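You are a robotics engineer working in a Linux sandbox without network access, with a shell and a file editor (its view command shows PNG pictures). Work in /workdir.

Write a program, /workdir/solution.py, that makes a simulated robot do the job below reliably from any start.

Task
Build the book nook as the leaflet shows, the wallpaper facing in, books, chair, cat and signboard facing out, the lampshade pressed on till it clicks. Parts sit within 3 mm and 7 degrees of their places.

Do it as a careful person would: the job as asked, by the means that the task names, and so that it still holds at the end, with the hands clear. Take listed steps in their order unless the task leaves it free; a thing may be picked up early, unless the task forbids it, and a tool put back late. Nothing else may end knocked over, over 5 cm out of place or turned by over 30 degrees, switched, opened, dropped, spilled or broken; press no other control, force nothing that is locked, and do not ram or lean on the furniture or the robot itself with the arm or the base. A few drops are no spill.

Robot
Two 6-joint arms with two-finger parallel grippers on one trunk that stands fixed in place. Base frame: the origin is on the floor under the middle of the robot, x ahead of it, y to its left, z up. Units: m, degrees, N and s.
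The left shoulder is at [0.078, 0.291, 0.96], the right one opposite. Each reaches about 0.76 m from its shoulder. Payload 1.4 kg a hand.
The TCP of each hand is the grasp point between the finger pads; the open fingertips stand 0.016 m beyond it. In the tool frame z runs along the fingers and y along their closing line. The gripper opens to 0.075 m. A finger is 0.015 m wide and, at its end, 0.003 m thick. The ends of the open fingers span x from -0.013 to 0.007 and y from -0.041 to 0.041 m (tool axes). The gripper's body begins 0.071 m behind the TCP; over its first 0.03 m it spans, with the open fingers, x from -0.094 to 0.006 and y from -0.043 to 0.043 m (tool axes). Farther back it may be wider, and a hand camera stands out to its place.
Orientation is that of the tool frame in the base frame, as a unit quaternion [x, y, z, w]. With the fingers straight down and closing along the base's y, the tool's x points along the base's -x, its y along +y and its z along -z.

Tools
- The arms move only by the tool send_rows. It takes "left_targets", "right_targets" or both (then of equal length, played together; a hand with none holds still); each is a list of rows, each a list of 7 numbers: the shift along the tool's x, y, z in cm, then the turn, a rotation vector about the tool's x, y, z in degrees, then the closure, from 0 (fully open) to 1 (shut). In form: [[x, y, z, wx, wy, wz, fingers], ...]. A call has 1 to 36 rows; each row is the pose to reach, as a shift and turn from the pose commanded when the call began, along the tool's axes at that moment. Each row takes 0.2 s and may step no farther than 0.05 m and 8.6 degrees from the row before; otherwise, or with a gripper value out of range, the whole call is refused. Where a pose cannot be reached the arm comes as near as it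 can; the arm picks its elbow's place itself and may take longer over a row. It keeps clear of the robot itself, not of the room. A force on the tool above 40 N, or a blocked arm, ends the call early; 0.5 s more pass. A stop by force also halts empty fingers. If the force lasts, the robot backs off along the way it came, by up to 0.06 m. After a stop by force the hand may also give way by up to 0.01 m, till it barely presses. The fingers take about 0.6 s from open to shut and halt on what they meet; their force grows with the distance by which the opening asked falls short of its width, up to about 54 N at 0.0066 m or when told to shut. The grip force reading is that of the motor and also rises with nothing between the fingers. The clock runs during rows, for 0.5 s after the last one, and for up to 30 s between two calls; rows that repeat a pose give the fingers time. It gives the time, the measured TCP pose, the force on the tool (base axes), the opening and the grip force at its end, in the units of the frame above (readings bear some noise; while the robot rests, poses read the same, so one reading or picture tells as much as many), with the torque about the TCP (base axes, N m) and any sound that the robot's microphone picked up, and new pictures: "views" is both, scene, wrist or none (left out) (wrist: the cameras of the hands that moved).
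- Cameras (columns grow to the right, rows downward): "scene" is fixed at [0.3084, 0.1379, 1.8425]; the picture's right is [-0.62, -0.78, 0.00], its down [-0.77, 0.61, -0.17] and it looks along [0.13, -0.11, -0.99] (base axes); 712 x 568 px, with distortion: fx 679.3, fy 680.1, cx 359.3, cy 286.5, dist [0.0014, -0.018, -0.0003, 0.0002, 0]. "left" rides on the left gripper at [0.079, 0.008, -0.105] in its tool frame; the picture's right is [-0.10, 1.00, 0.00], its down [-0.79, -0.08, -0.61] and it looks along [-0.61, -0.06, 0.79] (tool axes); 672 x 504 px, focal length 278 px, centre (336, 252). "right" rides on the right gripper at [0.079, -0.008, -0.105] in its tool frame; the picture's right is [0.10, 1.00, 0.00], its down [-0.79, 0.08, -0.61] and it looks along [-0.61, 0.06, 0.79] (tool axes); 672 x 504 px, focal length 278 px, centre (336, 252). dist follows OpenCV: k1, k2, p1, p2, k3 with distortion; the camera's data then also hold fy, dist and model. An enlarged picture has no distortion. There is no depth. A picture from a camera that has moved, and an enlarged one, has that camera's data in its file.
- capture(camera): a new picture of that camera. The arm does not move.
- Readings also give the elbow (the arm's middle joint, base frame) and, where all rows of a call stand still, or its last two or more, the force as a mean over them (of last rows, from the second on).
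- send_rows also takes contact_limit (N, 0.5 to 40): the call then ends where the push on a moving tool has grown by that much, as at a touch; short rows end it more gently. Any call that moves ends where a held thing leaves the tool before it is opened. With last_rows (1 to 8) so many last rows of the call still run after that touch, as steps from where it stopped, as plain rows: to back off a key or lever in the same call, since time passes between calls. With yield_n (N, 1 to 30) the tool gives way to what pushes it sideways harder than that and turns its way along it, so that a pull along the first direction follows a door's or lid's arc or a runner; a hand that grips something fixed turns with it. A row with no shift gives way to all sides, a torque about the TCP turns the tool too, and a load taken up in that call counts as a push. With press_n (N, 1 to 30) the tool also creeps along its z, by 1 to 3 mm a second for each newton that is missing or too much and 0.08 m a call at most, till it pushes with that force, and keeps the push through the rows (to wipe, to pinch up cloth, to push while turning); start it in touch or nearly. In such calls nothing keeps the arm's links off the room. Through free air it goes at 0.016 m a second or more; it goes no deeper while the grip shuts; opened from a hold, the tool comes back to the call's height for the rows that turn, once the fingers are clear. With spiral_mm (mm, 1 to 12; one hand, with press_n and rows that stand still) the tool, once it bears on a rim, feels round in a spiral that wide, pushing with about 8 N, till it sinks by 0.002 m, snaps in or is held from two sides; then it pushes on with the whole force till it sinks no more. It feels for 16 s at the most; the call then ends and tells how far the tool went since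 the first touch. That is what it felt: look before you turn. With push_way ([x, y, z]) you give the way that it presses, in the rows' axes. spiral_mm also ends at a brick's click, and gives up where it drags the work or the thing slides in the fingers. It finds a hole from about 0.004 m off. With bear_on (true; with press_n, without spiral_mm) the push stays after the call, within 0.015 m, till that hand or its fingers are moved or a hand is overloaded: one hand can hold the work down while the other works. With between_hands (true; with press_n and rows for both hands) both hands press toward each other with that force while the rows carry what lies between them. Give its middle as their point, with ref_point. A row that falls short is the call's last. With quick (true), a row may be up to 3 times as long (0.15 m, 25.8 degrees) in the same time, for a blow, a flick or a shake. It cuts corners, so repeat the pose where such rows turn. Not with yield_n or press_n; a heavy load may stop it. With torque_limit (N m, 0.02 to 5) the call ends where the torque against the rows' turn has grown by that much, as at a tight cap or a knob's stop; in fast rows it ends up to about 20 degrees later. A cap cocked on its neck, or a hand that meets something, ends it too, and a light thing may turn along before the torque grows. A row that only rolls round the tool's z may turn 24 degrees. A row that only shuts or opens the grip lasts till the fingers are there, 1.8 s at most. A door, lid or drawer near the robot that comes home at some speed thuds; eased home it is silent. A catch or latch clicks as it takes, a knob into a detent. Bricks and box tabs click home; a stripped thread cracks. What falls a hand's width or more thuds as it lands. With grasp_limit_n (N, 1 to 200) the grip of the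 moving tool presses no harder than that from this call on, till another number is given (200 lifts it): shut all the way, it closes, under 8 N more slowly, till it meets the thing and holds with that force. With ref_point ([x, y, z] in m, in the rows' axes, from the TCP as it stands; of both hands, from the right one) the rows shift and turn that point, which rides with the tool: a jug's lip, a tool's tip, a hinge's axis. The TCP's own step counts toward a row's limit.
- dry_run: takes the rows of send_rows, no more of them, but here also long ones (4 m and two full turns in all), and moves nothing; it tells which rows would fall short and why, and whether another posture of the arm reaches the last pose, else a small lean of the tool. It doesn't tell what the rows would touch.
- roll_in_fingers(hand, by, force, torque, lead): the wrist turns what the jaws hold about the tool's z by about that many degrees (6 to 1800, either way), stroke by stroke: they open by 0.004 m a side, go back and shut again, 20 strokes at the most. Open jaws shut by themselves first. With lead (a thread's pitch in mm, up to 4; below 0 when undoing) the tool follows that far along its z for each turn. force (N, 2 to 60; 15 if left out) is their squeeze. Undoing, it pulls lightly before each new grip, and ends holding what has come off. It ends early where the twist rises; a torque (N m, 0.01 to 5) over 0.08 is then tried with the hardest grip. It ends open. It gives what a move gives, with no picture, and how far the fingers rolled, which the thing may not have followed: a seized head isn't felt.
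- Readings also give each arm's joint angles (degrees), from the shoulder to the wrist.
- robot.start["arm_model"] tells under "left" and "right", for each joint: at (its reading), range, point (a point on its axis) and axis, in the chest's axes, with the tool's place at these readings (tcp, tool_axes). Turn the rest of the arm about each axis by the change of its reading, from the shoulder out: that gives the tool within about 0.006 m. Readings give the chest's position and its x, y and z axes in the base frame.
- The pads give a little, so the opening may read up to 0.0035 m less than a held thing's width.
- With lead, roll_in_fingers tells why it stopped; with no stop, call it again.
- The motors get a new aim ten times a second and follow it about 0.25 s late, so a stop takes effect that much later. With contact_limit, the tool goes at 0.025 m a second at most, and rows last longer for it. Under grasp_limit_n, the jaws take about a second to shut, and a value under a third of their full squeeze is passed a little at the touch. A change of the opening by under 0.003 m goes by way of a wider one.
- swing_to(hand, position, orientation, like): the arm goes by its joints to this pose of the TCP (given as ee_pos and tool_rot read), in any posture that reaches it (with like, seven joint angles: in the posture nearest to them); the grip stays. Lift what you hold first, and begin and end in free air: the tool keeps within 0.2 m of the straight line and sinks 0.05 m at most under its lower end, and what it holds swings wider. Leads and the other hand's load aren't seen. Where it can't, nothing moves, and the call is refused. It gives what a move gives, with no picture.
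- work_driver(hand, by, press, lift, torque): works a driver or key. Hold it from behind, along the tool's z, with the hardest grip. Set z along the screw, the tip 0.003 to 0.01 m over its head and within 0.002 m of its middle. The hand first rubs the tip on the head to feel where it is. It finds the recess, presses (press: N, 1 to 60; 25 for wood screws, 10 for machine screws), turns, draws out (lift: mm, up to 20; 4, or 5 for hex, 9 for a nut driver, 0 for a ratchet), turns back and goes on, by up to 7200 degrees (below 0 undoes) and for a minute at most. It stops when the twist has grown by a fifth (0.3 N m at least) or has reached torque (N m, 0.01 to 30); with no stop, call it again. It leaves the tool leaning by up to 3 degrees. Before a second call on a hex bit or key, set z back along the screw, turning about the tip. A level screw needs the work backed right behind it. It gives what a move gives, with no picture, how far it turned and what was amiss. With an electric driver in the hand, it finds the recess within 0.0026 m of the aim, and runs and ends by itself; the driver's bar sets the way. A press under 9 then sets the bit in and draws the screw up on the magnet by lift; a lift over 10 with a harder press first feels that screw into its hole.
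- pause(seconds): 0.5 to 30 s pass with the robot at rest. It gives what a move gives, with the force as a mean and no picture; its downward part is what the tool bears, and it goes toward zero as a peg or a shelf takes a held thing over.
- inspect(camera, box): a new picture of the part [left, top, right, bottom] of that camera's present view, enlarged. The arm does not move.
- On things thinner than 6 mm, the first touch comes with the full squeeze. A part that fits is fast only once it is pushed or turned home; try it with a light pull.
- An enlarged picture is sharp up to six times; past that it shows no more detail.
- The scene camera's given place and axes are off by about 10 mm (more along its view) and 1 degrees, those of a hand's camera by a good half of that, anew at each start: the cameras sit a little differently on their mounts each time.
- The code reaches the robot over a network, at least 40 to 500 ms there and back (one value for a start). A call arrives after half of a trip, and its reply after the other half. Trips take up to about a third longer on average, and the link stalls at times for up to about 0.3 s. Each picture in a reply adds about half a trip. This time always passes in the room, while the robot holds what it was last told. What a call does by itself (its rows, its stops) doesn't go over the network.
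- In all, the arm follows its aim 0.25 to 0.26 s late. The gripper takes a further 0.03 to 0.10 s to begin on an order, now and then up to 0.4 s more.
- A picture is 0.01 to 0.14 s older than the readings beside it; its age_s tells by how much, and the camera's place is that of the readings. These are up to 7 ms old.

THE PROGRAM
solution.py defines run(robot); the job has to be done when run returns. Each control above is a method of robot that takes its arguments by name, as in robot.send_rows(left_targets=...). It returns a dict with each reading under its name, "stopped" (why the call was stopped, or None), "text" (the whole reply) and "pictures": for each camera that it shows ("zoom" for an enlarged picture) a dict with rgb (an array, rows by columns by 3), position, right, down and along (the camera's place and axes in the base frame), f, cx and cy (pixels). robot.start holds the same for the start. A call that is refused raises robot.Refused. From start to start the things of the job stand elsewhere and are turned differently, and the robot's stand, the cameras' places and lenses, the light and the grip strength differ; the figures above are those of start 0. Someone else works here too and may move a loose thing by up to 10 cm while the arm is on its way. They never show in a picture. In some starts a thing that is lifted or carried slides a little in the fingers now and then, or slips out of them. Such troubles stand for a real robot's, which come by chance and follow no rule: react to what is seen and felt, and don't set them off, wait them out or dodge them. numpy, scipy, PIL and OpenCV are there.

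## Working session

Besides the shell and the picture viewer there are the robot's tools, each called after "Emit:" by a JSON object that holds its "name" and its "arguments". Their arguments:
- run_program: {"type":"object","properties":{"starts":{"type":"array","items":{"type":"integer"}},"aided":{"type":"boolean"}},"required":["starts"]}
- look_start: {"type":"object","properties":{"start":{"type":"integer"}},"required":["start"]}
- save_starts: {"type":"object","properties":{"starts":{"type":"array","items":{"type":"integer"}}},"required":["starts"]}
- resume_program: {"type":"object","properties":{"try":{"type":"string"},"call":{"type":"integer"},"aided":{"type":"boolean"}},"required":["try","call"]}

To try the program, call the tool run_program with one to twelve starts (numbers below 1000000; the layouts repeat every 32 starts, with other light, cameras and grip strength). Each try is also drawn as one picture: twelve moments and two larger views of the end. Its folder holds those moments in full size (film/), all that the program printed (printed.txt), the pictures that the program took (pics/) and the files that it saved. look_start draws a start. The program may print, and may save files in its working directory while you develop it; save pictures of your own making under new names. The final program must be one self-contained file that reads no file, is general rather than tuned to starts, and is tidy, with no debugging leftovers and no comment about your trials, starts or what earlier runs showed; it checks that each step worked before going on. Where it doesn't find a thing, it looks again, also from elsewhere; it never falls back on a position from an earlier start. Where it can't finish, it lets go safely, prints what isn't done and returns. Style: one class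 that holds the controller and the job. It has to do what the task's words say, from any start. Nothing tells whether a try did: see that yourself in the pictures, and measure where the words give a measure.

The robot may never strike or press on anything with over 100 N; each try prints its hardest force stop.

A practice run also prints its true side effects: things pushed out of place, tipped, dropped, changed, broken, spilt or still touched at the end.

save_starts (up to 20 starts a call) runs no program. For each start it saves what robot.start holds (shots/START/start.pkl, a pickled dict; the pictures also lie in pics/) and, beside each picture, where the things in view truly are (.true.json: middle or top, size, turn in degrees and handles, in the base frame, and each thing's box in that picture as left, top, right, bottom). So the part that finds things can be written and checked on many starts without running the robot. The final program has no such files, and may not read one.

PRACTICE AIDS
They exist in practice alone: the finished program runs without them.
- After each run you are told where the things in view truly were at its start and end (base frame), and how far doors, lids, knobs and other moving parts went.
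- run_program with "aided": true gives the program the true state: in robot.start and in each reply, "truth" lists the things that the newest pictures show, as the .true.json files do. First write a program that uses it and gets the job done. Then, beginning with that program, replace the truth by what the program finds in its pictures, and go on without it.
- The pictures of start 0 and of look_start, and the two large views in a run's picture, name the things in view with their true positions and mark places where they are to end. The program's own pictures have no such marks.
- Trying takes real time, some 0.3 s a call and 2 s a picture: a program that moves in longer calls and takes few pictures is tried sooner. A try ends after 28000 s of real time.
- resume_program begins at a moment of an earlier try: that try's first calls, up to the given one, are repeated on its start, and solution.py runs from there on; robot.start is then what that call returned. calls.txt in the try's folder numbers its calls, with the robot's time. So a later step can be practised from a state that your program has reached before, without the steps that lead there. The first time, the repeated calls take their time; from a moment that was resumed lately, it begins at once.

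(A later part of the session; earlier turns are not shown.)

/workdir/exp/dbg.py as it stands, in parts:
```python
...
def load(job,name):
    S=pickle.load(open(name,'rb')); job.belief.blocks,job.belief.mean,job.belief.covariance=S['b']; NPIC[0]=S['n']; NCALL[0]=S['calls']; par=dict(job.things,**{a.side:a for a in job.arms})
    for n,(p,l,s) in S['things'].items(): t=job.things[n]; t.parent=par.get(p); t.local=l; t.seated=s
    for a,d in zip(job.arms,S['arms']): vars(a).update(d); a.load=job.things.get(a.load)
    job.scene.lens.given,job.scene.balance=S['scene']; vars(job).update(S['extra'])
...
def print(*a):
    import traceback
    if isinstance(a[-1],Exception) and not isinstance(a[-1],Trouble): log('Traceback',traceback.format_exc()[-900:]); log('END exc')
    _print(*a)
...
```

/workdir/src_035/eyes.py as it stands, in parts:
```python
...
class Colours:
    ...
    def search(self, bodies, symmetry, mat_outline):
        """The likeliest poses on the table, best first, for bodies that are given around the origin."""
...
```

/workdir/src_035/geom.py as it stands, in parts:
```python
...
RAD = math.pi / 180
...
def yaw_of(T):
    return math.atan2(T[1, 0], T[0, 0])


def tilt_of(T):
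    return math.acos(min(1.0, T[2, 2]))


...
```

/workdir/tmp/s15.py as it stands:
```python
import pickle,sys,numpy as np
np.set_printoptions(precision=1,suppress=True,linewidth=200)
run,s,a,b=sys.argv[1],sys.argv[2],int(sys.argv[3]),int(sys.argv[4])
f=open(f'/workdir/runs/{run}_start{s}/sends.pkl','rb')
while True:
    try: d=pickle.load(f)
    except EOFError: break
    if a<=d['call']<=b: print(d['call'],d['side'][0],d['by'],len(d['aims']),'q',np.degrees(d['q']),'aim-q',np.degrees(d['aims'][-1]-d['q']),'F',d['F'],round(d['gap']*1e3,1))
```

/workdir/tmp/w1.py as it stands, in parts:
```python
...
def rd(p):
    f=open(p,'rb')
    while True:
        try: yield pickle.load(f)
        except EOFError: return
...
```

```bash
cd /workdir && grep -n "> slide wall rack" runs/036_start17/log.txt; awk '/> slide wall rack.*c472/{f=1} f' runs/036_start17/log.txt | head -120 | cut -c1-170
```

```text
527:> slide wall rack [ 585.1  222.3  754.9 -129.7] [525.1 222.3 754.9 -84.7] t679 c398 cpu57
650:> slide wall rack [530.8 217.9 754.9 -85.4] [ 548.9  235.5  754.9 -137.5] t793 c472 cpu67
669:> slide wall rack [ 539.7  235.4  755.  -136.7] [ 548.9  223.5  754.9 -137.5] t819 c493 cpu69
688:> slide wall rack [ 539.7  234.1  755.1 -136.9] [ 560.9  199.5  754.9 -129.5] t836 c510 cpu70
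696:> slide wall rack [ 539.6  234.4  755.1 -136.8] [ 548.9  223.5  754.9 -137.5] t846 c515 cpu71
709:> slide wall rack [ 539.7  235.2  755.  -136.8] [ 548.9  223.5  754.9 -137.5] t863 c526 cpu73
722:> slide wall rack [ 540.8  235.3  755.2 -137. ] [ 548.9  223.5  754.9 -137.5] t876 c538 cpu74
735:> slide wall rack [ 540.6  235.2  755.  -137.1] [ 548.9  223.5  754.9 -137.5] t887 c549 cpu75
748:> slide wall rack [ 540.9  235.1  755.1 -137.1] [ 548.9  223.5  754.9 -137.5] t900 c561 cpu76
761:> slide wall rack [ 539.7  234.2  754.9 -137.4] [ 548.9  223.5  754.9 -137.5] t911 c572 cpu77
774:> slide wall rack [ 538.5  233.6  754.9 -137.3] [ 548.9  223.5  754.9 -137.5] t922 c583 cpu79
> slide wall rack [530.8 217.9 754.9 -85.4] [ 548.9  235.5  754.9 -137.5] t793 c472 cpu67
  > take left clock wall lean 7.5 head 180 skew 0 [488.7 214.6 754.9 -85.3] t793 c472 cpu67
      fit p184 l clock wall 0.94 n112 d [-1.3 -1.7 -1.7 -0.3  0.1 -0.1] sd [2.  2.  1.4 0.3 0.2 0.3] 0.0s
      fit p184 l wall rack 0.97 n302 d [-1.2  0.5 -0.6  0.2  0.3  0. ] sd [0.6 0.3 0.5 0.1 0.2 0.1] 0.0s
      fit p184 l clock wall 0.94 n115 d [ 0.2  -0.11  0.05 -0.01 -0.04 -0.02] sd [0.22 0.17 0.31 0.08 0.09 0.09] 0.0s
      fit p185 l clock wall 0.96 n116 d [ 0.26 -0.02  0.16 -0.01  0.04 -0.  ] sd [1.3 1.3 1.  0.2 0.2 0.2] 0.0s
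      fit p185 l wall rack 0.96 n297 d [-0.7  0.5 -0.6  0.1  0.2  0. ] sd [0.34 0.24 0.4  0.09 0.11 0.11] 0.0s
      fit p185 l clock wall 0.95 n115 d [ 0.16 -0.11  0.19 -0.02  0.01 -0.01] sd [0.19 0.16 0.27 0.08 0.08 0.08] 0.0s
      fit p186 l wall rack 1.00 n220 d [-1.2  0.3 -0.9  1.7  1.3  1.1] sd [2.9 2.9 1.5 1.8 1.8 2.3] 0.0s
      fit p186 l clock wall 0.99 n168 d [ 0.  -0.2 -0.1 -0.3  0.1  0.8] sd [1.2 1.9 0.5 0.9 0.5 0.9] 0.0s
      fit p187 l wall rack 1.00 n222 d [ 0.3 -0.  -0.   1.6  1.1  0. ] sd [2.  2.  1.3 1.5 1.5 2. ] 0.0s
      fit p187 l clock wall 0.98 n168 d [-0.05  0.15 -0.16  0.05  0.02 -0.05] sd [0.32 0.19 0.46 0.1  0.13 0.11] 0.0s
      fit p188 l wall rack 1.00 n220 d [0.2 0.  0.2 1.5 1.1 0. ] sd [2.  2.  1.2 1.5 1.5 2. ] 0.0s
      fit p188 l clock wall 0.93 n171 d [-0.06  0.11 -0.16  0.06  0.01 -0.05] sd [0.26 0.15 0.42 0.08 0.1  0.09] 0.0s
      fit p189 l wall rack 1.00 n221 d [ 0.3  0.  -0.2  1.   1.2  0. ] sd [2.  2.  1.3 1.5 1.5 2. ] 0.0s
      fit p189 l clock wall 0.94 n170 d [-0.06  0.08 -0.16  0.05  0.01 -0.06] sd [0.23 0.14 0.39 0.07 0.09 0.08] 0.0s
  > let_go t816 c490 cpu68
      fit p190 l clock wall 1.00 n107 d [-1.8  1.7 -2.  -4.1  0.4 -0.1] sd [3.1 2.8 1.4 1.  1.  2. ] 0.1s
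      fit p190 l wall rack 0.99 n338 d [ 0.1 -0.7  0.9 -0.3  0.   0.1] sd [1.  0.7 0.8 0.2 0.2 0.3] 0.0s
> slide wall rack [ 539.7  235.4  755.  -136.7] [ 548.9  223.5  754.9 -137.5] t819 c493 cpu69
  > take left clock wall lean 7.5 head 180 skew 0 [ 511.1  265.8  755.1 -136.6] t819 c493 cpu69
      fit p191 l clock wall 0.97 n111 d [ 1.7 -2.7 -1.4 -0.4 -0.2 -0. ] sd [1.7 1.7 1.3 0.3 0.3 0.3] 0.0s
      fit p191 l wall rack 0.99 n303 d [-0.8  0.2  0.   0.1  0.3  0. ] sd [0.5 0.3 0.5 0.1 0.1 0.1] 0.0s
      fit p191 l clock wall 0.97 n112 d [ 0.19 -0.11  0.    0.01  0.01  0.02] sd [0.36 0.25 0.32 0.12 0.15 0.09] 0.0s
      fit p192 l clock wall 0.90 n152 d [-0.3 -0.8 -0.2 -0.1  0.   0.1] sd [1.  1.  0.8 0.2 0.2 0.2] 0.0s
      fit p192 l wall rack 0.94 n333 d [-0.2   0.02 -0.25 -0.02  0.03 -0.01] sd [0.4  0.27 0.41 0.1  0.11 0.12] 0.0s
      fit p192 l clock wall 0.90 n151 d [0.   0.   0.02 0.   0.02 0.01] sd [0.33 0.21 0.29 0.1  0.13 0.09] 0.0s
      fit p193 l wall rack 0.99 n217 d [0.6 0.1 1.3 2.1 0.5 0.5] sd [2.9 2.9 1.5 1.8 1.8 2.3] 0.0s
      fit p193 l clock wall 0.94 n158 d [ 0.9  0.   0.  -0.2 -0.4  0.4] sd [1.1 1.9 0.5 0.9 0.5 0.9] 0.0s
      fit p194 l wall rack 1.00 n224 d [ 0.  -0.1  1.3  2.   0.4  0. ] sd [2.  2.  1.3 1.5 1.5 2. ] 0.0s
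      fit p194 l clock wall 0.96 n163 d [ 0.04 -0.01  0.08 -0.    0.    0.05] sd [0.33 0.2  0.44 0.11 0.14 0.11] 0.0s
      fit p195 l wall rack 0.99 n226 d [ 0.2 -0.2  1.3  1.8  0.4  0. ] sd [2.  2.  1.2 1.5 1.5 2. ] 0.0s
      fit p195 l clock wall 0.95 n166 d [ 0.05 -0.02  0.08 -0.01  0.01  0.05] sd [0.26 0.16 0.4  0.08 0.1  0.09] 0.0s
  > let_go t833 c507 cpu70
      fit p196 l clock wall 0.47 n193 d [ 0.8  0.1 -0.7 -2.8 -1.  -0.7] sd [3.  2.6 1.2 1.  1.  2. ] 0.1s
      fit p196 l clock wall 0.46 n198 d [ 1.1  0.1 -0.7 -2.8 -1.2 -0.7] sd [3.  2.7 1.2 2.7 1.  2.1] 0.1s
      fit p196 l wall rack 0.70 n363 d [-1.  -0.6 -0.5 -0.3 -0.1  0.1] sd [2.6 2.6 1.3 0.2 0.2 2. ] 0.1s
      fit p196 l wall rack 0.71 n365 d [-0.3 -0.8 -0.2  0.4 -0.   0. ] sd [5.7 5.6 1.3 0.2 0.2 4.5] 0.1s
> slide wall rack [ 539.7  234.1  755.1 -136.9] [ 560.9  199.5  754.9 -129.5] t836 c510 cpu70
  > take left clock wall lean 15 head 180 skew 0 [ 511.2  264.6  755.1 -136.8] t836 c510 cpu71
      fit p197 l clock wall 0.96 n289 d [-0.2 -3.5 -1.2 -4.5 -0.1  0.1] sd [2.  2.  1.5 1.  1.  0.4] 0.1s
      fit p197 l wall rack 0.98 n462 d [-0.07 -0.09  0.14 -0.06  0.08 -0.01] sd [0.7 0.5 0.5 0.1 0.2 0.2] 0.0s
      fit p197 l clock wall 0.96 n332 d [ 0.18 -0.13  0.01 -0.09 -0.06 -0.03] sd [0.38 0.22 0.33 0.12 0.15 0.11] 0.0s
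!! TROUBLE the clock wall has moved t838 c512 p197
> review t840 c513 cpu71
  > explore [] t846 c515 cpu71
> slide wall rack [ 539.6  234.4  755.1 -136.8] [ 548.9  223.5  754.9 -137.5] t846 c515 cpu71
  > take left clock wall lean 22.5 head 180 skew 0 [ 510.9  264.9  755.1 -136.8] t846 c515 cpu71
      fit p199 l clock wall 0.93 n210 d [-0.5 -3.3 -2.4 -0.5 -0.1  0.1] sd [2.  2.  1.6 0.3 0.3 0.3] 0.0s
      fit p199 l wall rack 0.96 n373 d [ 0.37 -0.23  0.14 -0.11 -0.05 -0.03] sd [0.6 0.3 0.4 0.1 0.1 0.1] 0.0s
      fit p199 l clock wall 0.94 n249 d [ 0.13 -0.12  0.03 -0.08 -0.06 -0.01] sd [0.37 0.19 0.3  0.09 0.12 0.09] 0.0s
      fit p200 l clock wall 0.93 n193 d [ 0.07 -0.45 -0.17 -0.11  0.03  0.1 ] sd [0.9 0.8 0.7 0.1 0.2 0.1] 0.0s
      fit p200 l wall rack 0.96 n336 d [ 0.02 -0.02  0.06 -0.05  0.04  0.02] sd [0.42 0.21 0.31 0.09 0.11 0.1 ] 0.0s
      fit p200 l clock wall 0.94 n210 d [ 0.14 -0.06  0.06 -0.05 -0.01  0.04] sd [0.31 0.16 0.23 0.07 0.1  0.08] 0.0s
      fit p201 l wall rack 0.99 n162 d [-0.3  0.6  1.2  2.3  0.3  0.2] sd [2.9 2.9 1.5 1.8 1.8 2.3] 0.0s
      fit p201 l clock wall 0.95 n177 d [0.2 0.5 0.2 0.1 0.  0.3] sd [1.1 1.9 0.5 0.9 0.5 0.9] 0.1s
  > let_go t860 c523 cpu72
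      fit p202 l clock wall 0.98 n155 d [-0.36 -0.35 -0.08 -0.12  0.21  0.02] sd [2.9 2.5 1.  1.  1.  2. ] 0.1s
      fit p202 l wall rack 0.99 n339 d [ 0.29 -0.04  0.19 -0.02 -0.04 -0.05] sd [0.8 0.4 0.5 0.2 0.1 0.3] 0.0s
> slide wall rack [ 539.7  235.2  755.  -136.8] [ 548.9  223.5  754.9 -137.5] t863 c526 cpu73
  > take left clock wall lean 15 head 180 skew 0 [ 511.   265.7  755.  -136.7] t863 c526 cpu73
      fit p203 l clock wall 0.91 n217 d [-0.6 -0.9 -0.8 -0.1 -0.1  0. ] sd [1.3 1.2 0.9 0.2 0.2 0.2] 0.0s
      fit p203 l wall rack 0.96 n380 d [ 0.12 -0.23 -0.11 -0.11 -0.05 -0.02] sd [0.45 0.28 0.41 0.1  0.12 0.13] 0.0s
      fit p203 l clock wall 0.93 n248 d [ 0.21 -0.12  0.09 -0.07 -0.1  -0.03] sd [0.36 0.2  0.3  0.1  0.13 0.09] 0.0s
      fit p204 l clock wall 0.89 n168 d [ 0.5  0.2 -0.1  0.1 -0.1  0.1] sd [0.9 0.8 0.6 0.1 0.2 0.2] 0.0s
      fit p204 l wall rack 0.95 n365 d [ 0.7  0.1  0.2  0.  -0.1 -0.1] sd [0.41 0.23 0.36 0.09 0.11 0.11] 0.0s
      fit p204 l clock wall 0.90 n169 d [ 0.02 -0.06  0.09  0.01 -0.01  0.06] sd [0.29 0.17 0.26 0.08 0.11 0.08] 0.0s
      fit p205 l wall rack 1.00 n251 d [0.  0.5 2.  2.4 0.6 0.2] sd [2.9 2.9 1.5 1.8 1.8 2.3] 0.1s
      fit p205 l clock wall 0.97 n157 d [0.1 0.5 0.6 0.  0.1 0.2] sd [1.1 1.9 0.5 0.9 0.5 0.9] 0.1s
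  > let_go t872 c535 cpu73
      fit p206 l clock wall 0.98 n146 d [-1.   0.   0.1  0.   0.4  0. ] sd [2.9 2.5 1.  1.  1.  2. ] 0.1s
      fit p206 l wall rack 0.99 n356 d [ 1.2 -0.3  0.2 -0.2 -0.3 -0.1] sd [0.8 0.4 0.5 0.2 0.1 0.3] 0.0s
> slide wall rack [ 540.8  235.3  755.2 -137. ] [ 548.9  223.5  754.9 -137.5] t876 c538 cpu74
  > take left clock wall lean 15 head 180 skew 0 [ 512.4  266.   755.2 -136.8] t876 c538 cpu74
      fit p207 l clock wall 0.89 n205 d [-0.2 -1.1 -1.  -0.1 -0.2  0.2] sd [1.4 1.3 1.  0.2 0.2 0.2] 0.0s
      fit p207 l wall rack 0.94 n355 d [-0.26  0.01  0.15  0.03  0.08  0.03] sd [0.46 0.29 0.43 0.1  0.11 0.13] 0.0s
      fit p207 l clock wall 0.90 n214 d [ 0.11 -0.05 -0.1   0.   -0.05 -0.  ] sd [0.38 0.2  0.31 0.1  0.14 0.09] 0.0s
      fit p208 l clock wall 0.88 n176 d [ 0.5  0.1 -0.2 -0.1  0.   0. ] sd [0.9 0.8 0.6 0.1 0.2 0.2] 0.0s
      fit p208 l wall rack 0.95 n365 d [ 0.7 -0.1  0.3 -0.1 -0.1 -0.1] sd [0.41 0.24 0.34 0.09 0.11 0.11] 0.0s
      fit p208 l clock wall 0.88 n174 d [-0.02 -0.02  0.07 -0.03  0.01  0.05] sd [0.31 0.18 0.25 0.08 0.11 0.08] 0.0s
      fit p209 l wall rack 1.00 n236 d [0.4 0.5 1.1 2.2 0.5 0.1] sd [2.9 2.9 1.5 1.8 1.8 2.3] 0.1s
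      fit p209 l clock wall 0.95 n162 d [ 0.8  0.4 -0.1  0.  -0.2  0.1] sd [1.1 1.9 0.5 0.9 0.5 0.9] 0.1s
  > let_go t884 c546 cpu74
      fit p210 l clock wall 0.99 n144 d [-0.6  0.1  0.1 -0.   0.1 -0.1] sd [2.9 2.5 1.1 1.  1.  2. ] 0.1s
      fit p210 l wall rack 0.98 n347 d [ 0.22 -0.09  0.09 -0.04 -0.04 -0.02] sd [0.8 0.4 0.5 0.2 0.2 0.3] 0.0s
> slide wall rack [ 540.6  235.2  755.  -137.1] [ 548.9  223.5  754.9 -137.5] t887 c549 cpu75
  > take left clock wall lean 15 head 180 skew 0 [ 512.4  266.   755.  -136.9] t887 c549 cpu75
      fit p211 l clock wall 0.91 n207 d [-0.  -0.7 -0.8  0.  -0.2  0.1] sd [1.3 1.3 1.  0.2 0.2 0.2] 0.0s
      fit p211 l wall rack 0.95 n360 d [-0.22 -0.04  0.12  0.03  0.07  0.03] sd [0.45 0.29 0.42 0.1  0.11 0.13] 0.0s
      fit p211 l clock wall 0.92 n220 d [ 0.14 -0.06 -0.11  0.   -0.07 -0.02] sd [0.37 0.2  0.31 0.1  0.14 0.09] 0.0s
      fit p212 l clock wall 0.88 n163 d [ 0.44 -0.18 -0.2  -0.05 -0.07  0.13] sd [0.9 0.8 0.6 0.1 0.2 0.2] 0.0s
      fit p212 l wall rack 0.96 n365 d [ 0.8 -0.1  0.3 -0.1 -0.1 -0. ] sd [0.41 0.24 0.34 0.09 0.11 0.11] 0.0s
      fit p212 l clock wall 0.89 n167 d [-0.02 -0.04  0.07 -0.03 -0.03  0.08] sd [0.31 0.18 0.25 0.08 0.12 0.08] 0.0s
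      fit p213 l wall rack 1.00 n266 d [-0.3  0.6  1.6  2.   0.7  0.1] sd [2.9 2.9 1.5 1.8 1.8 2.3] 0.1s
      fit p213 l clock wall 0.96 n150 d [ 0.32  0.49  0.49  0.07 -0.09  0.02] sd [1.2 1.9 0.5 0.9 0.5 0.9] 0.1s
  > let_go t896 c558 cpu76
      fit p214 l clock wall 0.98 n145 d [-0.6 -0.  -0.6 -0.   0.2 -0.1] sd [2.9 2.5 1.  1.  1.  2. ] 0.1s
      fit p214 l wall rack 0.99 n357 d [ 0.9 -0.2  0.5 -0.1 -0.2 -0.1] sd [0.9 0.5 0.5 0.2 0.2 0.3] 0.0s
> slide wall rack [ 540.9  235.1  755.1 -137.1] [ 548.9  223.5  754.9 -137.5] t900 c561 cpu76
  > take left clock wall lean 15 head 180 skew 0 [ 512.9  265.9  755.  -136.9] t900 c561 cpu76
      fit p215 l clock wall 0.93 n233 d [ 0.3 -1.  -0.5 -0.1 -0.3  0.1] sd [1.3 1.3 1.  0.2 0.2 0.2] 0.0s
      fit p215 l wall rack 0.96 n381 d [-0.28 -0.01  0.13  0.    0.08  0.04] sd [0.44 0.25 0.42 0.1  0.11 0.13] 0.0s
      fit p215 l clock wall 0.94 n245 d [ 0.23 -0.07  0.   -0.03 -0.09 -0.02] sd [0.36 0.18 0.31 0.09 0.14 0.09] 0.0s
      fit p216 l clock wall 0.89 n177 d [ 0.49 -0.08 -0.38 -0.06 -0.02  0.03] sd [0.9 0.9 0.6 0.1 0.2 0.2] 0.0s
      fit p216 l wall rack 0.95 n382 d [ 0.7 -0.2  0.1 -0.1 -0.1 -0. ] sd [0.41 0.24 0.33 0.09 0.11 0.11] 0.0s
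      fit p216 l clock wall 0.89 n177 d [-0.06  0.01  0.02 -0.02 -0.01  0.04] sd [0.3  0.17 0.25 0.08 0.11 0.08] 0.0s
      fit p217 l wall rack 1.00 n258 d [-0.5  0.6  0.9  1.9  0.6  0.1] sd [2.9 2.9 1.5 1.8 1.8 2.3] 0.1s
      fit p217 l clock wall 0.97 n157 d [ 0.3   0.38  0.13  0.05 -0.13  0.04] sd [1.1 1.9 0.5 0.9 0.5 0.9] 0.1s
  > let_go t908 c569 cpu77
      fit p218 l clock wall 0.99 n156 d [ 0.5 -0.4 -0.1 -0.1 -0.4 -0.4] sd [2.9 2.5 1.  1.  1.  2. ] 0.1s
      fit p218 l wall rack 0.99 n358 d [-0.8  0.2  0.2  0.1  0.3  0.1] sd [0.8 0.5 0.5 0.2 0.1 0.3] 0.0s
> slide wall rack [ 539.7  234.2  754.9 -137.4] [ 548.9  223.5  754.9 -137.5] t911 c572 cpu77
  > take left clock wall lean 15 head 180 skew 0 [ 511.6  265.   754.8 -137.2] t911 c572 cpu78
      fit p219 l clock wall 0.92 n208 d [-0.6 -1.1 -0.6 -0.1 -0.1  0.2] sd [1.3 1.2 0.9 0.2 0.2 0.2] 0.0s
      fit p219 l wall rack 0.96 n368 d [-0.31 -0.06 -0.06 -0.02  0.09  0.07] sd [0.44 0.28 0.42 0.1  0.11 0.13] 0.0s
      fit p219 l clock wall 0.93 n228 d [ 0.22 -0.11 -0.01 -0.06 -0.08 -0.  ] sd [0.38 0.2  0.31 0.1  0.14 0.09] 0.0s
      fit p220 l clock wall 0.89 n165 d [ 0.  -0.6 -0.3 -0.1  0.   0. ] sd [0.9 0.8 0.6 0.1 0.2 0.2] 0.0s
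      fit p220 l wall rack 0.95 n377 d [ 0.8 -0.1 -0.1 -0.1 -0.2 -0.1] sd [0.42 0.24 0.35 0.09 0.11 0.11] 0.0s
      fit p220 l clock wall 0.88 n166 d [-0.08 -0.    0.11 -0.02  0.    0.03] sd [0.31 0.18 0.26 0.08 0.12 0.08] 0.0s
      fit p221 l wall rack 0.99 n261 d [-0.4  0.3  1.4  2.   0.5  0. ] sd [2.9 2.9 1.5 1.8 1.8 2.3] 0.1s
```

```bash
cd /workdir && cat > tmp/w2.py <<'E'
import sys; __name__='x'; exec(open('/workdir/tmp/w1.py').read())
d=f'/workdir/runs/{sys.argv[1]}'; a,b=int(sys.argv[2]),int(sys.argv[3])
for f in rd(d+'/fits.pkl'):
    if a<=f['n']<=b and f['name'] in sys.argv[4:]:
        T=f['pose']; print(f['n'],f['name'],f['held'],(T[:3,3]*1e3).round(1),round(yaw_of(T)/RAD,1),'tilt',round(tilt_of(T)/RAD,1),(T[2,:2]/RAD).round(1))
E
python3 tmp/w2.py 036_start17 185 206 "wall rack" "clock wall"; python3 tmp/s15.py 036 17 526 537; cat src/geom.py | sed -n 20,93p
```

```text
185 clock wall False [488.6 214.6 754.8] -85.3 tilt 4.1 [-0.   4.1]
185 wall rack False [530.8 217.9 754.7] -85.4 tilt 0.1 [-0.1  0. ]
185 clock wall False [488.6 214.5 754.8] -85.3 tilt 4.1 [-0.   4.1]
186 wall rack True [524.9 220.3 753.3] -100.3 tilt 0.2 [-0.1 -0.2]
186 clock wall True [482.9 227.8 755.4] -100.4 tilt 2.2 [1.1 1.9]
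187 wall rack True [529.8 228.4 752.7] -119.1 tilt 0.2 [-0.  -0.2]
187 clock wall True [492.8 249.2 756. ] -119.2 tilt 2.3 [2.3 0.4]
188 wall rack True [536.4 237.3 752.9] -136.5 tilt 0.3 [ 0.1 -0.3]
188 clock wall True [507.7 268.3 757.2] -136.6 tilt 3.7 [ 3.5 -1.2]
189 wall rack True [536.4 236.3 753.7] -136.7 tilt 0.4 [-0.  -0.4]
189 clock wall True [508.1 267.6 759. ] -136.8 tilt 5.1 [ 4.6 -2.3]
190 clock wall False [510.3 266.6 755. ] -136.6 tilt 0.5 [-0.5  0.2]
190 wall rack False [539.7 235.4 755. ] -136.7 tilt 0.0 [ 0. -0.]
191 clock wall False [510.9 266.  755.1] -136.6 tilt 0.5 [-0.4  0.3]
191 wall rack False [539.2 235.4 755. ] -136.7 tilt 0.0 [-0. -0.]
191 clock wall False [510.4 265.8 755. ] -136.6 tilt 0.5 [-0.4  0.3]
192 clock wall False [510.4 266.  755. ] -136.6 tilt 0.5 [-0.4  0.3]
192 wall rack False [539.2 235.5 755. ] -136.7 tilt 0.0 [-0. -0.]
192 clock wall False [510.5 265.9 755. ] -136.6 tilt 0.5 [-0.4  0.3]
193 wall rack True [538.2 234.2 754.9] -136.8 tilt 0.1 [-0.1 -0. ]
193 clock wall True [509.5 264.9 755.5] -136.8 tilt 2.0 [ 0.3 -2. ]
194 wall rack True [538.5 234.5 754.8] -136.7 tilt 0.1 [-0.1 -0. ]
194 clock wall True [509.7 264.9 755.9] -136.7 tilt 4.0 [ 0.7 -3.9]
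195 wall rack True [538.  233.8 754.9] -136.9 tilt 0.1 [-0.1 -0.1]
195 clock wall True [509.4 264.3 756.5] -136.9 tilt 5.9 [ 1.1 -5.7]
196 wall rack False [539.7 234.1 755.1] -136.9 tilt 0.0 [ 0. -0.]
197 clock wall False [511.1 265.1 755.1] -136.8 tilt 3.8 [-0.4 -3.8]
197 wall rack False [539.6 234.4 755.1] -136.8 tilt 0.0 [ 0. -0.]
197 clock wall False [510.9 264.9 755.1] -136.8 tilt 3.8 [-0.3 -3.8]
199 clock wall False [511.  265.4 755. ] -136.7 tilt 3.8 [-0.3 -3.8]
199 wall rack False [539.7 234.8 755.1] -136.8 tilt 0.1 [ 0. -0.]
199 clock wall False [510.9 265.2 755.1] -136.7 tilt 3.9 [-0.3 -3.9]
200 clock wall False [510.9 265.3 755.1] -136.7 tilt 3.9 [-0.3 -3.9]
200 wall rack False [539.7 234.8 755.1] -136.7 tilt 0.1 [ 0.  -0.1]
200 clock wall False [510.8 265.2 755.1] -136.7 tilt 3.9 [-0.2 -3.9]
201 wall rack True [539.7 234.9 755.1] -136.7 tilt 0.4 [-0.3  0.2]
201 clock wall True [510.7 265.3 755.6] -136.6 tilt 5.8 [-0.4 -5.8]
202 clock wall False [510.9 265.7 755. ] -136.7 tilt 3.9 [-0.5 -3.9]
202 wall rack False [539.7 235.2 755. ] -136.8 tilt 0.0 [ 0. -0.]
203 clock wall False [511.  265.9 755. ] -136.7 tilt 3.9 [-0.5 -3.9]
203 wall rack False [539.9 235.4 755. ] -136.8 tilt 0.0 [ 0. -0.]
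203 clock wall False [511.1 265.8 755. ] -136.7 tilt 3.9 [-0.4 -3.9]
204 clock wall False [511.  265.7 755. ] -136.7 tilt 3.9 [-0.4 -3.9]
204 wall rack False [539.9 235.3 755.1] -136.8 tilt 0.0 [ 0. -0.]
204 clock wall False [511.1 265.8 755.1] -136.7 tilt 3.9 [-0.4 -3.9]
205 wall rack True [539.7 235.1 754.6] -136.9 tilt 0.3 [-0.3 -0. ]
205 clock wall True [511.  265.7 754.9] -136.8 tilt 6.2 [-0.4 -6.1]
206 clock wall False [511.6 266.  755. ] -136.8 tilt 3.9 [-0.8 -3.8]
206 wall rack False [540.8 235.3 755.2] -137.0 tilt 0.0 [ 0. -0.]
527 l follow 5 q [ -3.8  40.   65.8  66.8 -10.9 -44.6] aim-q [ 0.2  0.8 -1.1  0.9  0.3  0.4] F [-6.9, 0.1, -1.1] 22.8
529 l go 7 q [ -4.7  44.8  67.2  64.2 -13.4 -45. ] aim-q [-0.5  0.7  0.1 -0.2 -0.8 -0.4] F [-3.4, 1.2, 0.6] 22.8
531 l go 4 q [ -4.7  44.6  67.3  64.3 -13.5 -45.1] aim-q [-0.5 -0.9 -0.6  0.5 -0.6 -0.4] F [-0.6, 1.4, -2.0] 22.8
532 l take 1 q [ -4.7  44.6  67.3  64.3 -13.4 -45.1] aim-q [-0.5 -0.9 -0.6  0.5 -0.7 -0.5] F [1.1, 0.4, -0.6] 4.2
533 l press 5 q [ -5.7  48.   61.6  68.5 -14.7 -45.6] aim-q [-0.8  0.7 -0.1 -1.5  0.9 -0.4] F [-8.3, 3.2, 0.2] 4.2
534 l relax 2 q [ -5.7  47.9  61.8  68.4 -14.9 -45.5] aim-q [-0.1  0.4 -0.4  0.1  0.3 -0.2] F [-4.7, 1.8, -0.7] 4.2
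536 l let_go 1 q [ -5.6  47.9  61.8  68.5 -14.9 -45.6] aim-q [-0.1  0.4 -0.4  0.1  0.3 -0.1] F [-3.6, 0.9, -0.2] 14.2
537 l go 7 q [ -5.6  46.9  53.5  77.3 -14.8 -45.5] aim-q [-0.2 -0.1 -2.1  1.2 -0.1 -0.2] F [-1.6, 1.1, -1.8] 14.2
        T[:3, :3] = rotation
    T[:3, 3] = position
    return T


def shift(x=0.0, y=0.0, z=0.0):
    return pose(None, (x, y, z))


def turn(axis, angle):
    c, s = math.cos(angle), math.sin(angle)
    i, j = (axis + 1) % 3, (axis + 2) % 3
    T = np.eye(4)
    T[i, i], T[i, j], T[j, i], T[j, j] = c, -s, s, c
    return T


def upright(x, y, z, yaw):
    return shift(x, y, z) @ turn(2, yaw)


def inv(T):
    return pose(T[:3, :3].T, -T[:3, :3].T @ T[:3, 3])


def apply(T, points):
    return np.asarray(points) @ T[:3, :3].T + T[:3, 3]


def from_vector(v):
    """Pose from a shift and a rotation vector."""
    return pose(cv2.Rodrigues(np.array(v[3:6], float))[0], v[:3])


def from_vectors(vectors):
    poses = np.tile(np.eye(4), (len(vectors), 1, 1))
    poses[:, :3, 3] = vectors[:, :3]
    if vectors.shape[1] > 3:
        poses[:, :3, :3] = Rotation.from_rotvec(vectors[:, 3:]).as_matrix()
    return poses


def to_vector(T):
    return np.r_[T[:3, 3], Rotation.from_matrix(T[:3, :3]).as_rotvec()]


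def blend(A, B, s):
    return A @ from_vector(s * to_vector(inv(A) @ B))


def yaw_of(T):
    return math.atan2(T[1, 0], T[0, 0])


def tilt_of(T):
    return math.acos(min(1.0, T[2, 2]))


def wrap(angle):
    return (angle + math.pi) % (2 * math.pi) - math.pi


def is_off(A, B, millimetres, degrees):
    """Whether two poses differ by more than this, seen from above."""
    return math.dist(A[:2, 3], B[:2, 3]) > millimetres * MM or abs(yaw_of(inv(A) @ B)) > degrees * RAD


def unit(v):
    return v / np.maximum(np.linalg.norm(v, axis=-1, keepdims=True), 1e-12)


def tool_pose(position, heading, lean):
    """Fingers down and leaning toward the heading; the closing line stays level."""
    return shift(*position) @ turn(2, heading) @ turn(1, math.pi - lean)
```

```bash
cd /workdir && python3 - <<'E'
import glob,json,re
seen={}
for f in glob.glob('runs/*_start*/pics/000_scene.json')+glob.glob('shots/*/pics/000_scene.json'):
    n=int(re.search(r'(?:start|shots/)(\d+)',f)[1]); d=json.load(open(f)); seen[n]=d
for n in sorted(seen,key=lambda n:(n%32,n)): d=seen[n]; print(n%32,n,[round(x,2) for x in d['position']],[round(x,2) for x in d['along']],round(d['f']))
E
```

```text
0 0 [0.31, 0.14, 1.84] [0.13, -0.11, -0.99] 679
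0 32 [0.33, 0.09, 1.79] [0.18, -0.03, -0.98] 657
1 1 [0.28, -0.17, 1.8] [0.16, 0.09, -0.98] 508
1 33 [0.15, -0.28, 1.75] [0.41, 0.19, -0.89] 744
1 65 [0.21, -0.12, 1.84] [0.19, 0.1, -0.98] 546
2 2 [0.3, 0.16, 1.83] [0.15, -0.16, -0.98] 608
2 34 [0.33, 0.23, 1.83] [0.1, -0.19, -0.98] 603
2 66 [0.29, 0.12, 1.83] [0.17, -0.13, -0.98] 609
3 3 [0.2, 0.17, 1.77] [0.19, -0.16, -0.97] 647
3 35 [0.22, -0.04, 1.79] [0.17, 0.0, -0.99] 599
3 67 [0.19, -0.2, 1.76] [0.18, 0.24, -0.95] 643
4 4 [0.12, 0.34, 2.11] [0.2, -0.25, -0.95] 763
4 36 [0.3, 0.75, 1.44] [0.12, -0.72, -0.69] 586
5 5 [0.19, -0.03, 1.8] [0.28, 0.02, -0.96] 700
5 37 [0.2, 0.75, 1.35] [0.27, -0.75, -0.61] 662
5 69 [0.21, -0.01, 1.82] [0.2, -0.09, -0.98] 591
6 6 [0.1, 0.26, 2.16] [0.27, -0.16, -0.95] 763
6 38 [0.36, -0.38, 1.68] [0.17, 0.47, -0.86] 505
7 7 [-0.01, -0.67, 1.91] [0.32, 0.5, -0.81] 763
7 39 [0.07, -0.98, 1.63] [0.32, 0.72, -0.62] 763
8 8 [0.12, 0.23, 2.14] [0.29, -0.2, -0.94] 763
8 40 [0.33, -0.51, 1.66] [0.28, 0.56, -0.78] 680
9 9 [0.2, 0.27, 1.76] [0.15, -0.28, -0.95] 581
9 41 [0.22, -0.09, 1.8] [0.14, 0.09, -0.99] 608
10 10 [0.23, 0.08, 1.77] [0.2, -0.07, -0.98] 704
10 42 [0.18, -0.63, 1.46] [0.23, 0.69, -0.69] 556
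10 74 [0.1, -0.69, 1.34] [0.39, 0.7, -0.6] 706
11 11 [0.34, 0.42, 1.7] [0.13, -0.27, -0.95] 633
11 43 [0.32, 0.36, 1.78] [0.14, -0.2, -0.97] 684
12 12 [0.29, -0.31, 1.77] [0.14, 0.34, -0.93] 582
13 13 [0.22, -0.17, 1.78] [0.14, 0.26, -0.95] 648
14 14 [0.37, -0.63, 1.63] [0.0, 0.61, -0.79] 592
15 15 [0.04, 0.12, 2.12] [0.31, -0.13, -0.94] 763
16 16 [0.1, 0.62, 1.54] [0.38, -0.56, -0.73] 668
17 17 [0.14, -0.34, 2.05] [0.28, 0.24, -0.93] 763
18 18 [0.35, -0.16, 1.84] [0.14, 0.15, -0.98] 612
19 19 [0.06, -0.17, 2.1] [0.3, 0.19, -0.94] 763
20 20 [-0.11, 0.89, 1.63] [0.42, -0.66, -0.62] 763
21 21 [0.01, -0.69, 1.13] [0.57, 0.75, -0.32] 742
```

```bash
cd /workdir && python3 - <<'E'
import cv2,glob,numpy as np
ims=[]
for s in (20,21):
    d=f'runs/036_start{s}/pics'; a=cv2.imread(d+'/000_scene.png'); b=cv2.imread(sorted(glob.glob(d+'/*zoom*.png'))[0])
    ims.append(np.hstack([cv2.resize(x,(640,500)) for x in (a,b)]))
cv2.imwrite('tmp/a.png',np.vstack(ims))
E
sed -n 1,118p src/vision.py
```

```text
# ---------------------------------------------------------------- solids and pictures

UNKNOWN = (math.nan,) * 3


class Solid:
    """A convex piece, given by its corners in mm. Its paint is a colour, or a function of place and normal."""

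    def __init__(self, corners, paint, outline=True):
        points = np.array(corners, float) * MM
        hull = ConvexHull(points)
        self.points, self.paint = points[hull.vertices], paint
        self.planes = hull.equations[np.unique(np.round(hull.equations, 5) + 0.0, axis=0, return_index=True)[1]]
        self.centre = (points.min(0) + points.max(0)) / 2
        self.radius = np.linalg.norm(points - self.centre, axis=1).max()
        edges = []
        for face, (tri, others) in enumerate(zip(hull.simplices, hull.neighbors)):
            for k, other in enumerate(others):
                n, m = hull.equations[face, :3], hull.equations[other, :3]
                if outline and other > face and n @ m < 0.9999:
                    edges.append([points[tri[k - 1]], points[tri[k - 2]], n, m])
        self.edges = np.array(edges).reshape(-1, 4, 3)

    def colours(self, points, normals):
        return self.paint(points / MM, normals) if callable(self.paint) else self.paint


def box(xs, ys, zs, paint, outline=True):
    return Solid([(x, y, z) for x in xs for y in ys for z in zs], paint, outline)


def lathe(profile, paint, at=(0, 0), sides=24, outline=True):
    """A convex solid of revolution through the (radius, height) pairs."""
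    a = np.arange(sides) * 2 * math.pi / sides
    grow = 2 / (1 + math.cos(math.pi / sides))
    return Solid([(at[0] + grow * r * c, at[1] + grow * r * s, z)
                  for r, z in profile for c, s in zip(np.cos(a), np.sin(a))], paint, outline)


def rectangle(x, y, width, height):
    return np.array([(-1, -1), (1, -1), (1, 1), (-1, 1), (-1, -1)]) * (width / 2, height / 2) + (x, y)


def ellipse(x, y, a, b):
    t = np.linspace(0, 2 * math.pi, 65)
    return np.c_[x + a * np.cos(t), y + b * np.sin(t)]


def marks(lines, axis, level, side):
    """Lines drawn on the face at this level of an axis, which looks to this side, as edges."""
    normal = side * np.eye(3)[axis]
    lines = [np.insert(np.array(line, float), axis, level, axis=1) * MM for line in lines]
    return np.array([[a, b, normal, normal] for line in lines for a, b in zip(line, line[1:])])


class Shape:
    """Solids and the lines drawn on them. The bulk is what the hands keep clear of."""

    def __init__(self, solids, *drawn, bulk=None):
        self.solids, self.bulk = solids, bulk or solids
        self.edges = np.concatenate([s.edges for s in solids] + list(drawn))
        bend = (self.edges[:, 2] * self.edges[:, 3]).sum(1)
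        self.crease = (bend < 0.85) | (bend > 0.99999)
        self.points = np.concatenate([s.points for s in solids])
        self.low, self.high = self.points.min(0), self.points.max(0)
        self.corners = np.array([(x, y, z) for x in (self.low[0], self.high[0]) for y in (self.low[1], self.high[1])
                                 for z in (self.low[2], self.high[2])])
        self.centres = np.array([s.centre for s in solids])
        self.radii = np.array([s.radius for s in solids])


def shape_cloud(shape):
    """Points along the edges of a shape, some 5 mm apart."""
    ends = np.concatenate([solid.edges[:, :2] for solid in shape.solids])
    points = np.concatenate([np.linspace(a, b, int(np.linalg.norm(b - a) / (5 * MM)) + 2) for a, b in ends] + [shape.points])
    return points[np.unique(np.round(points / (4 * MM)), axis=0, return_index=True)[1]]


class Body:
    def __init__(self, shape, at, name=""):
        self.shape, self.pose, self.name = shape, at, name


def cast(eye, rays, bodies, shrink=0.0):
    """Distance, colour and normal of what each ray meets first."""
    depth = np.full(len(rays), np.inf)
    colour, normal = np.full((len(rays), 3), np.nan), np.zeros((len(rays), 3))
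    for body in bodies:
        R = body.pose[:3, :3]
        origin, ways = (eye - body.pose[:3, 3]) @ R, rays @ R
        to = body.shape.centres - origin
        near = (to ** 2).sum(1)[:, None] - (to @ ways.T) ** 2 < body.shape.radii[:, None] ** 2
        for k in np.flatnonzero(near.any(1)):
            solid, i = body.shape.solids[k], np.flatnonzero(near[k])
            slope = ways[i] @ solid.planes[:, :3].T
            t = -(solid.planes[:, :3] @ origin + solid.planes[:, 3] + shrink) / np.where(slope == 0, 1e-12, slope)
            entries = np.where(slope < 0, t, -np.inf)
            face, enter = entries.argmax(1), entries.max(1)
            hit = (enter > 0) & (enter < np.where(slope >= 0, t, np.inf).min(1)) & (enter < depth[i])
            if hit.any():
                i, n = i[hit], solid.planes[face[hit], :3]
                depth[i], normal[i] = enter[hit], n @ R.T
                colour[i] = solid.colours(origin + ways[i] * enter[hit, None], n)
    return depth, colour, normal


def logs(rgb):
    return np.log(np.asarray(rgb, np.float32) + 8)


def chroma(log_rgb):
    return log_rgb[..., ::2] - log_rgb[..., 1:2]


class View:
    """A picture and the pose of its camera (x right, y down, z along the view)."""
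```

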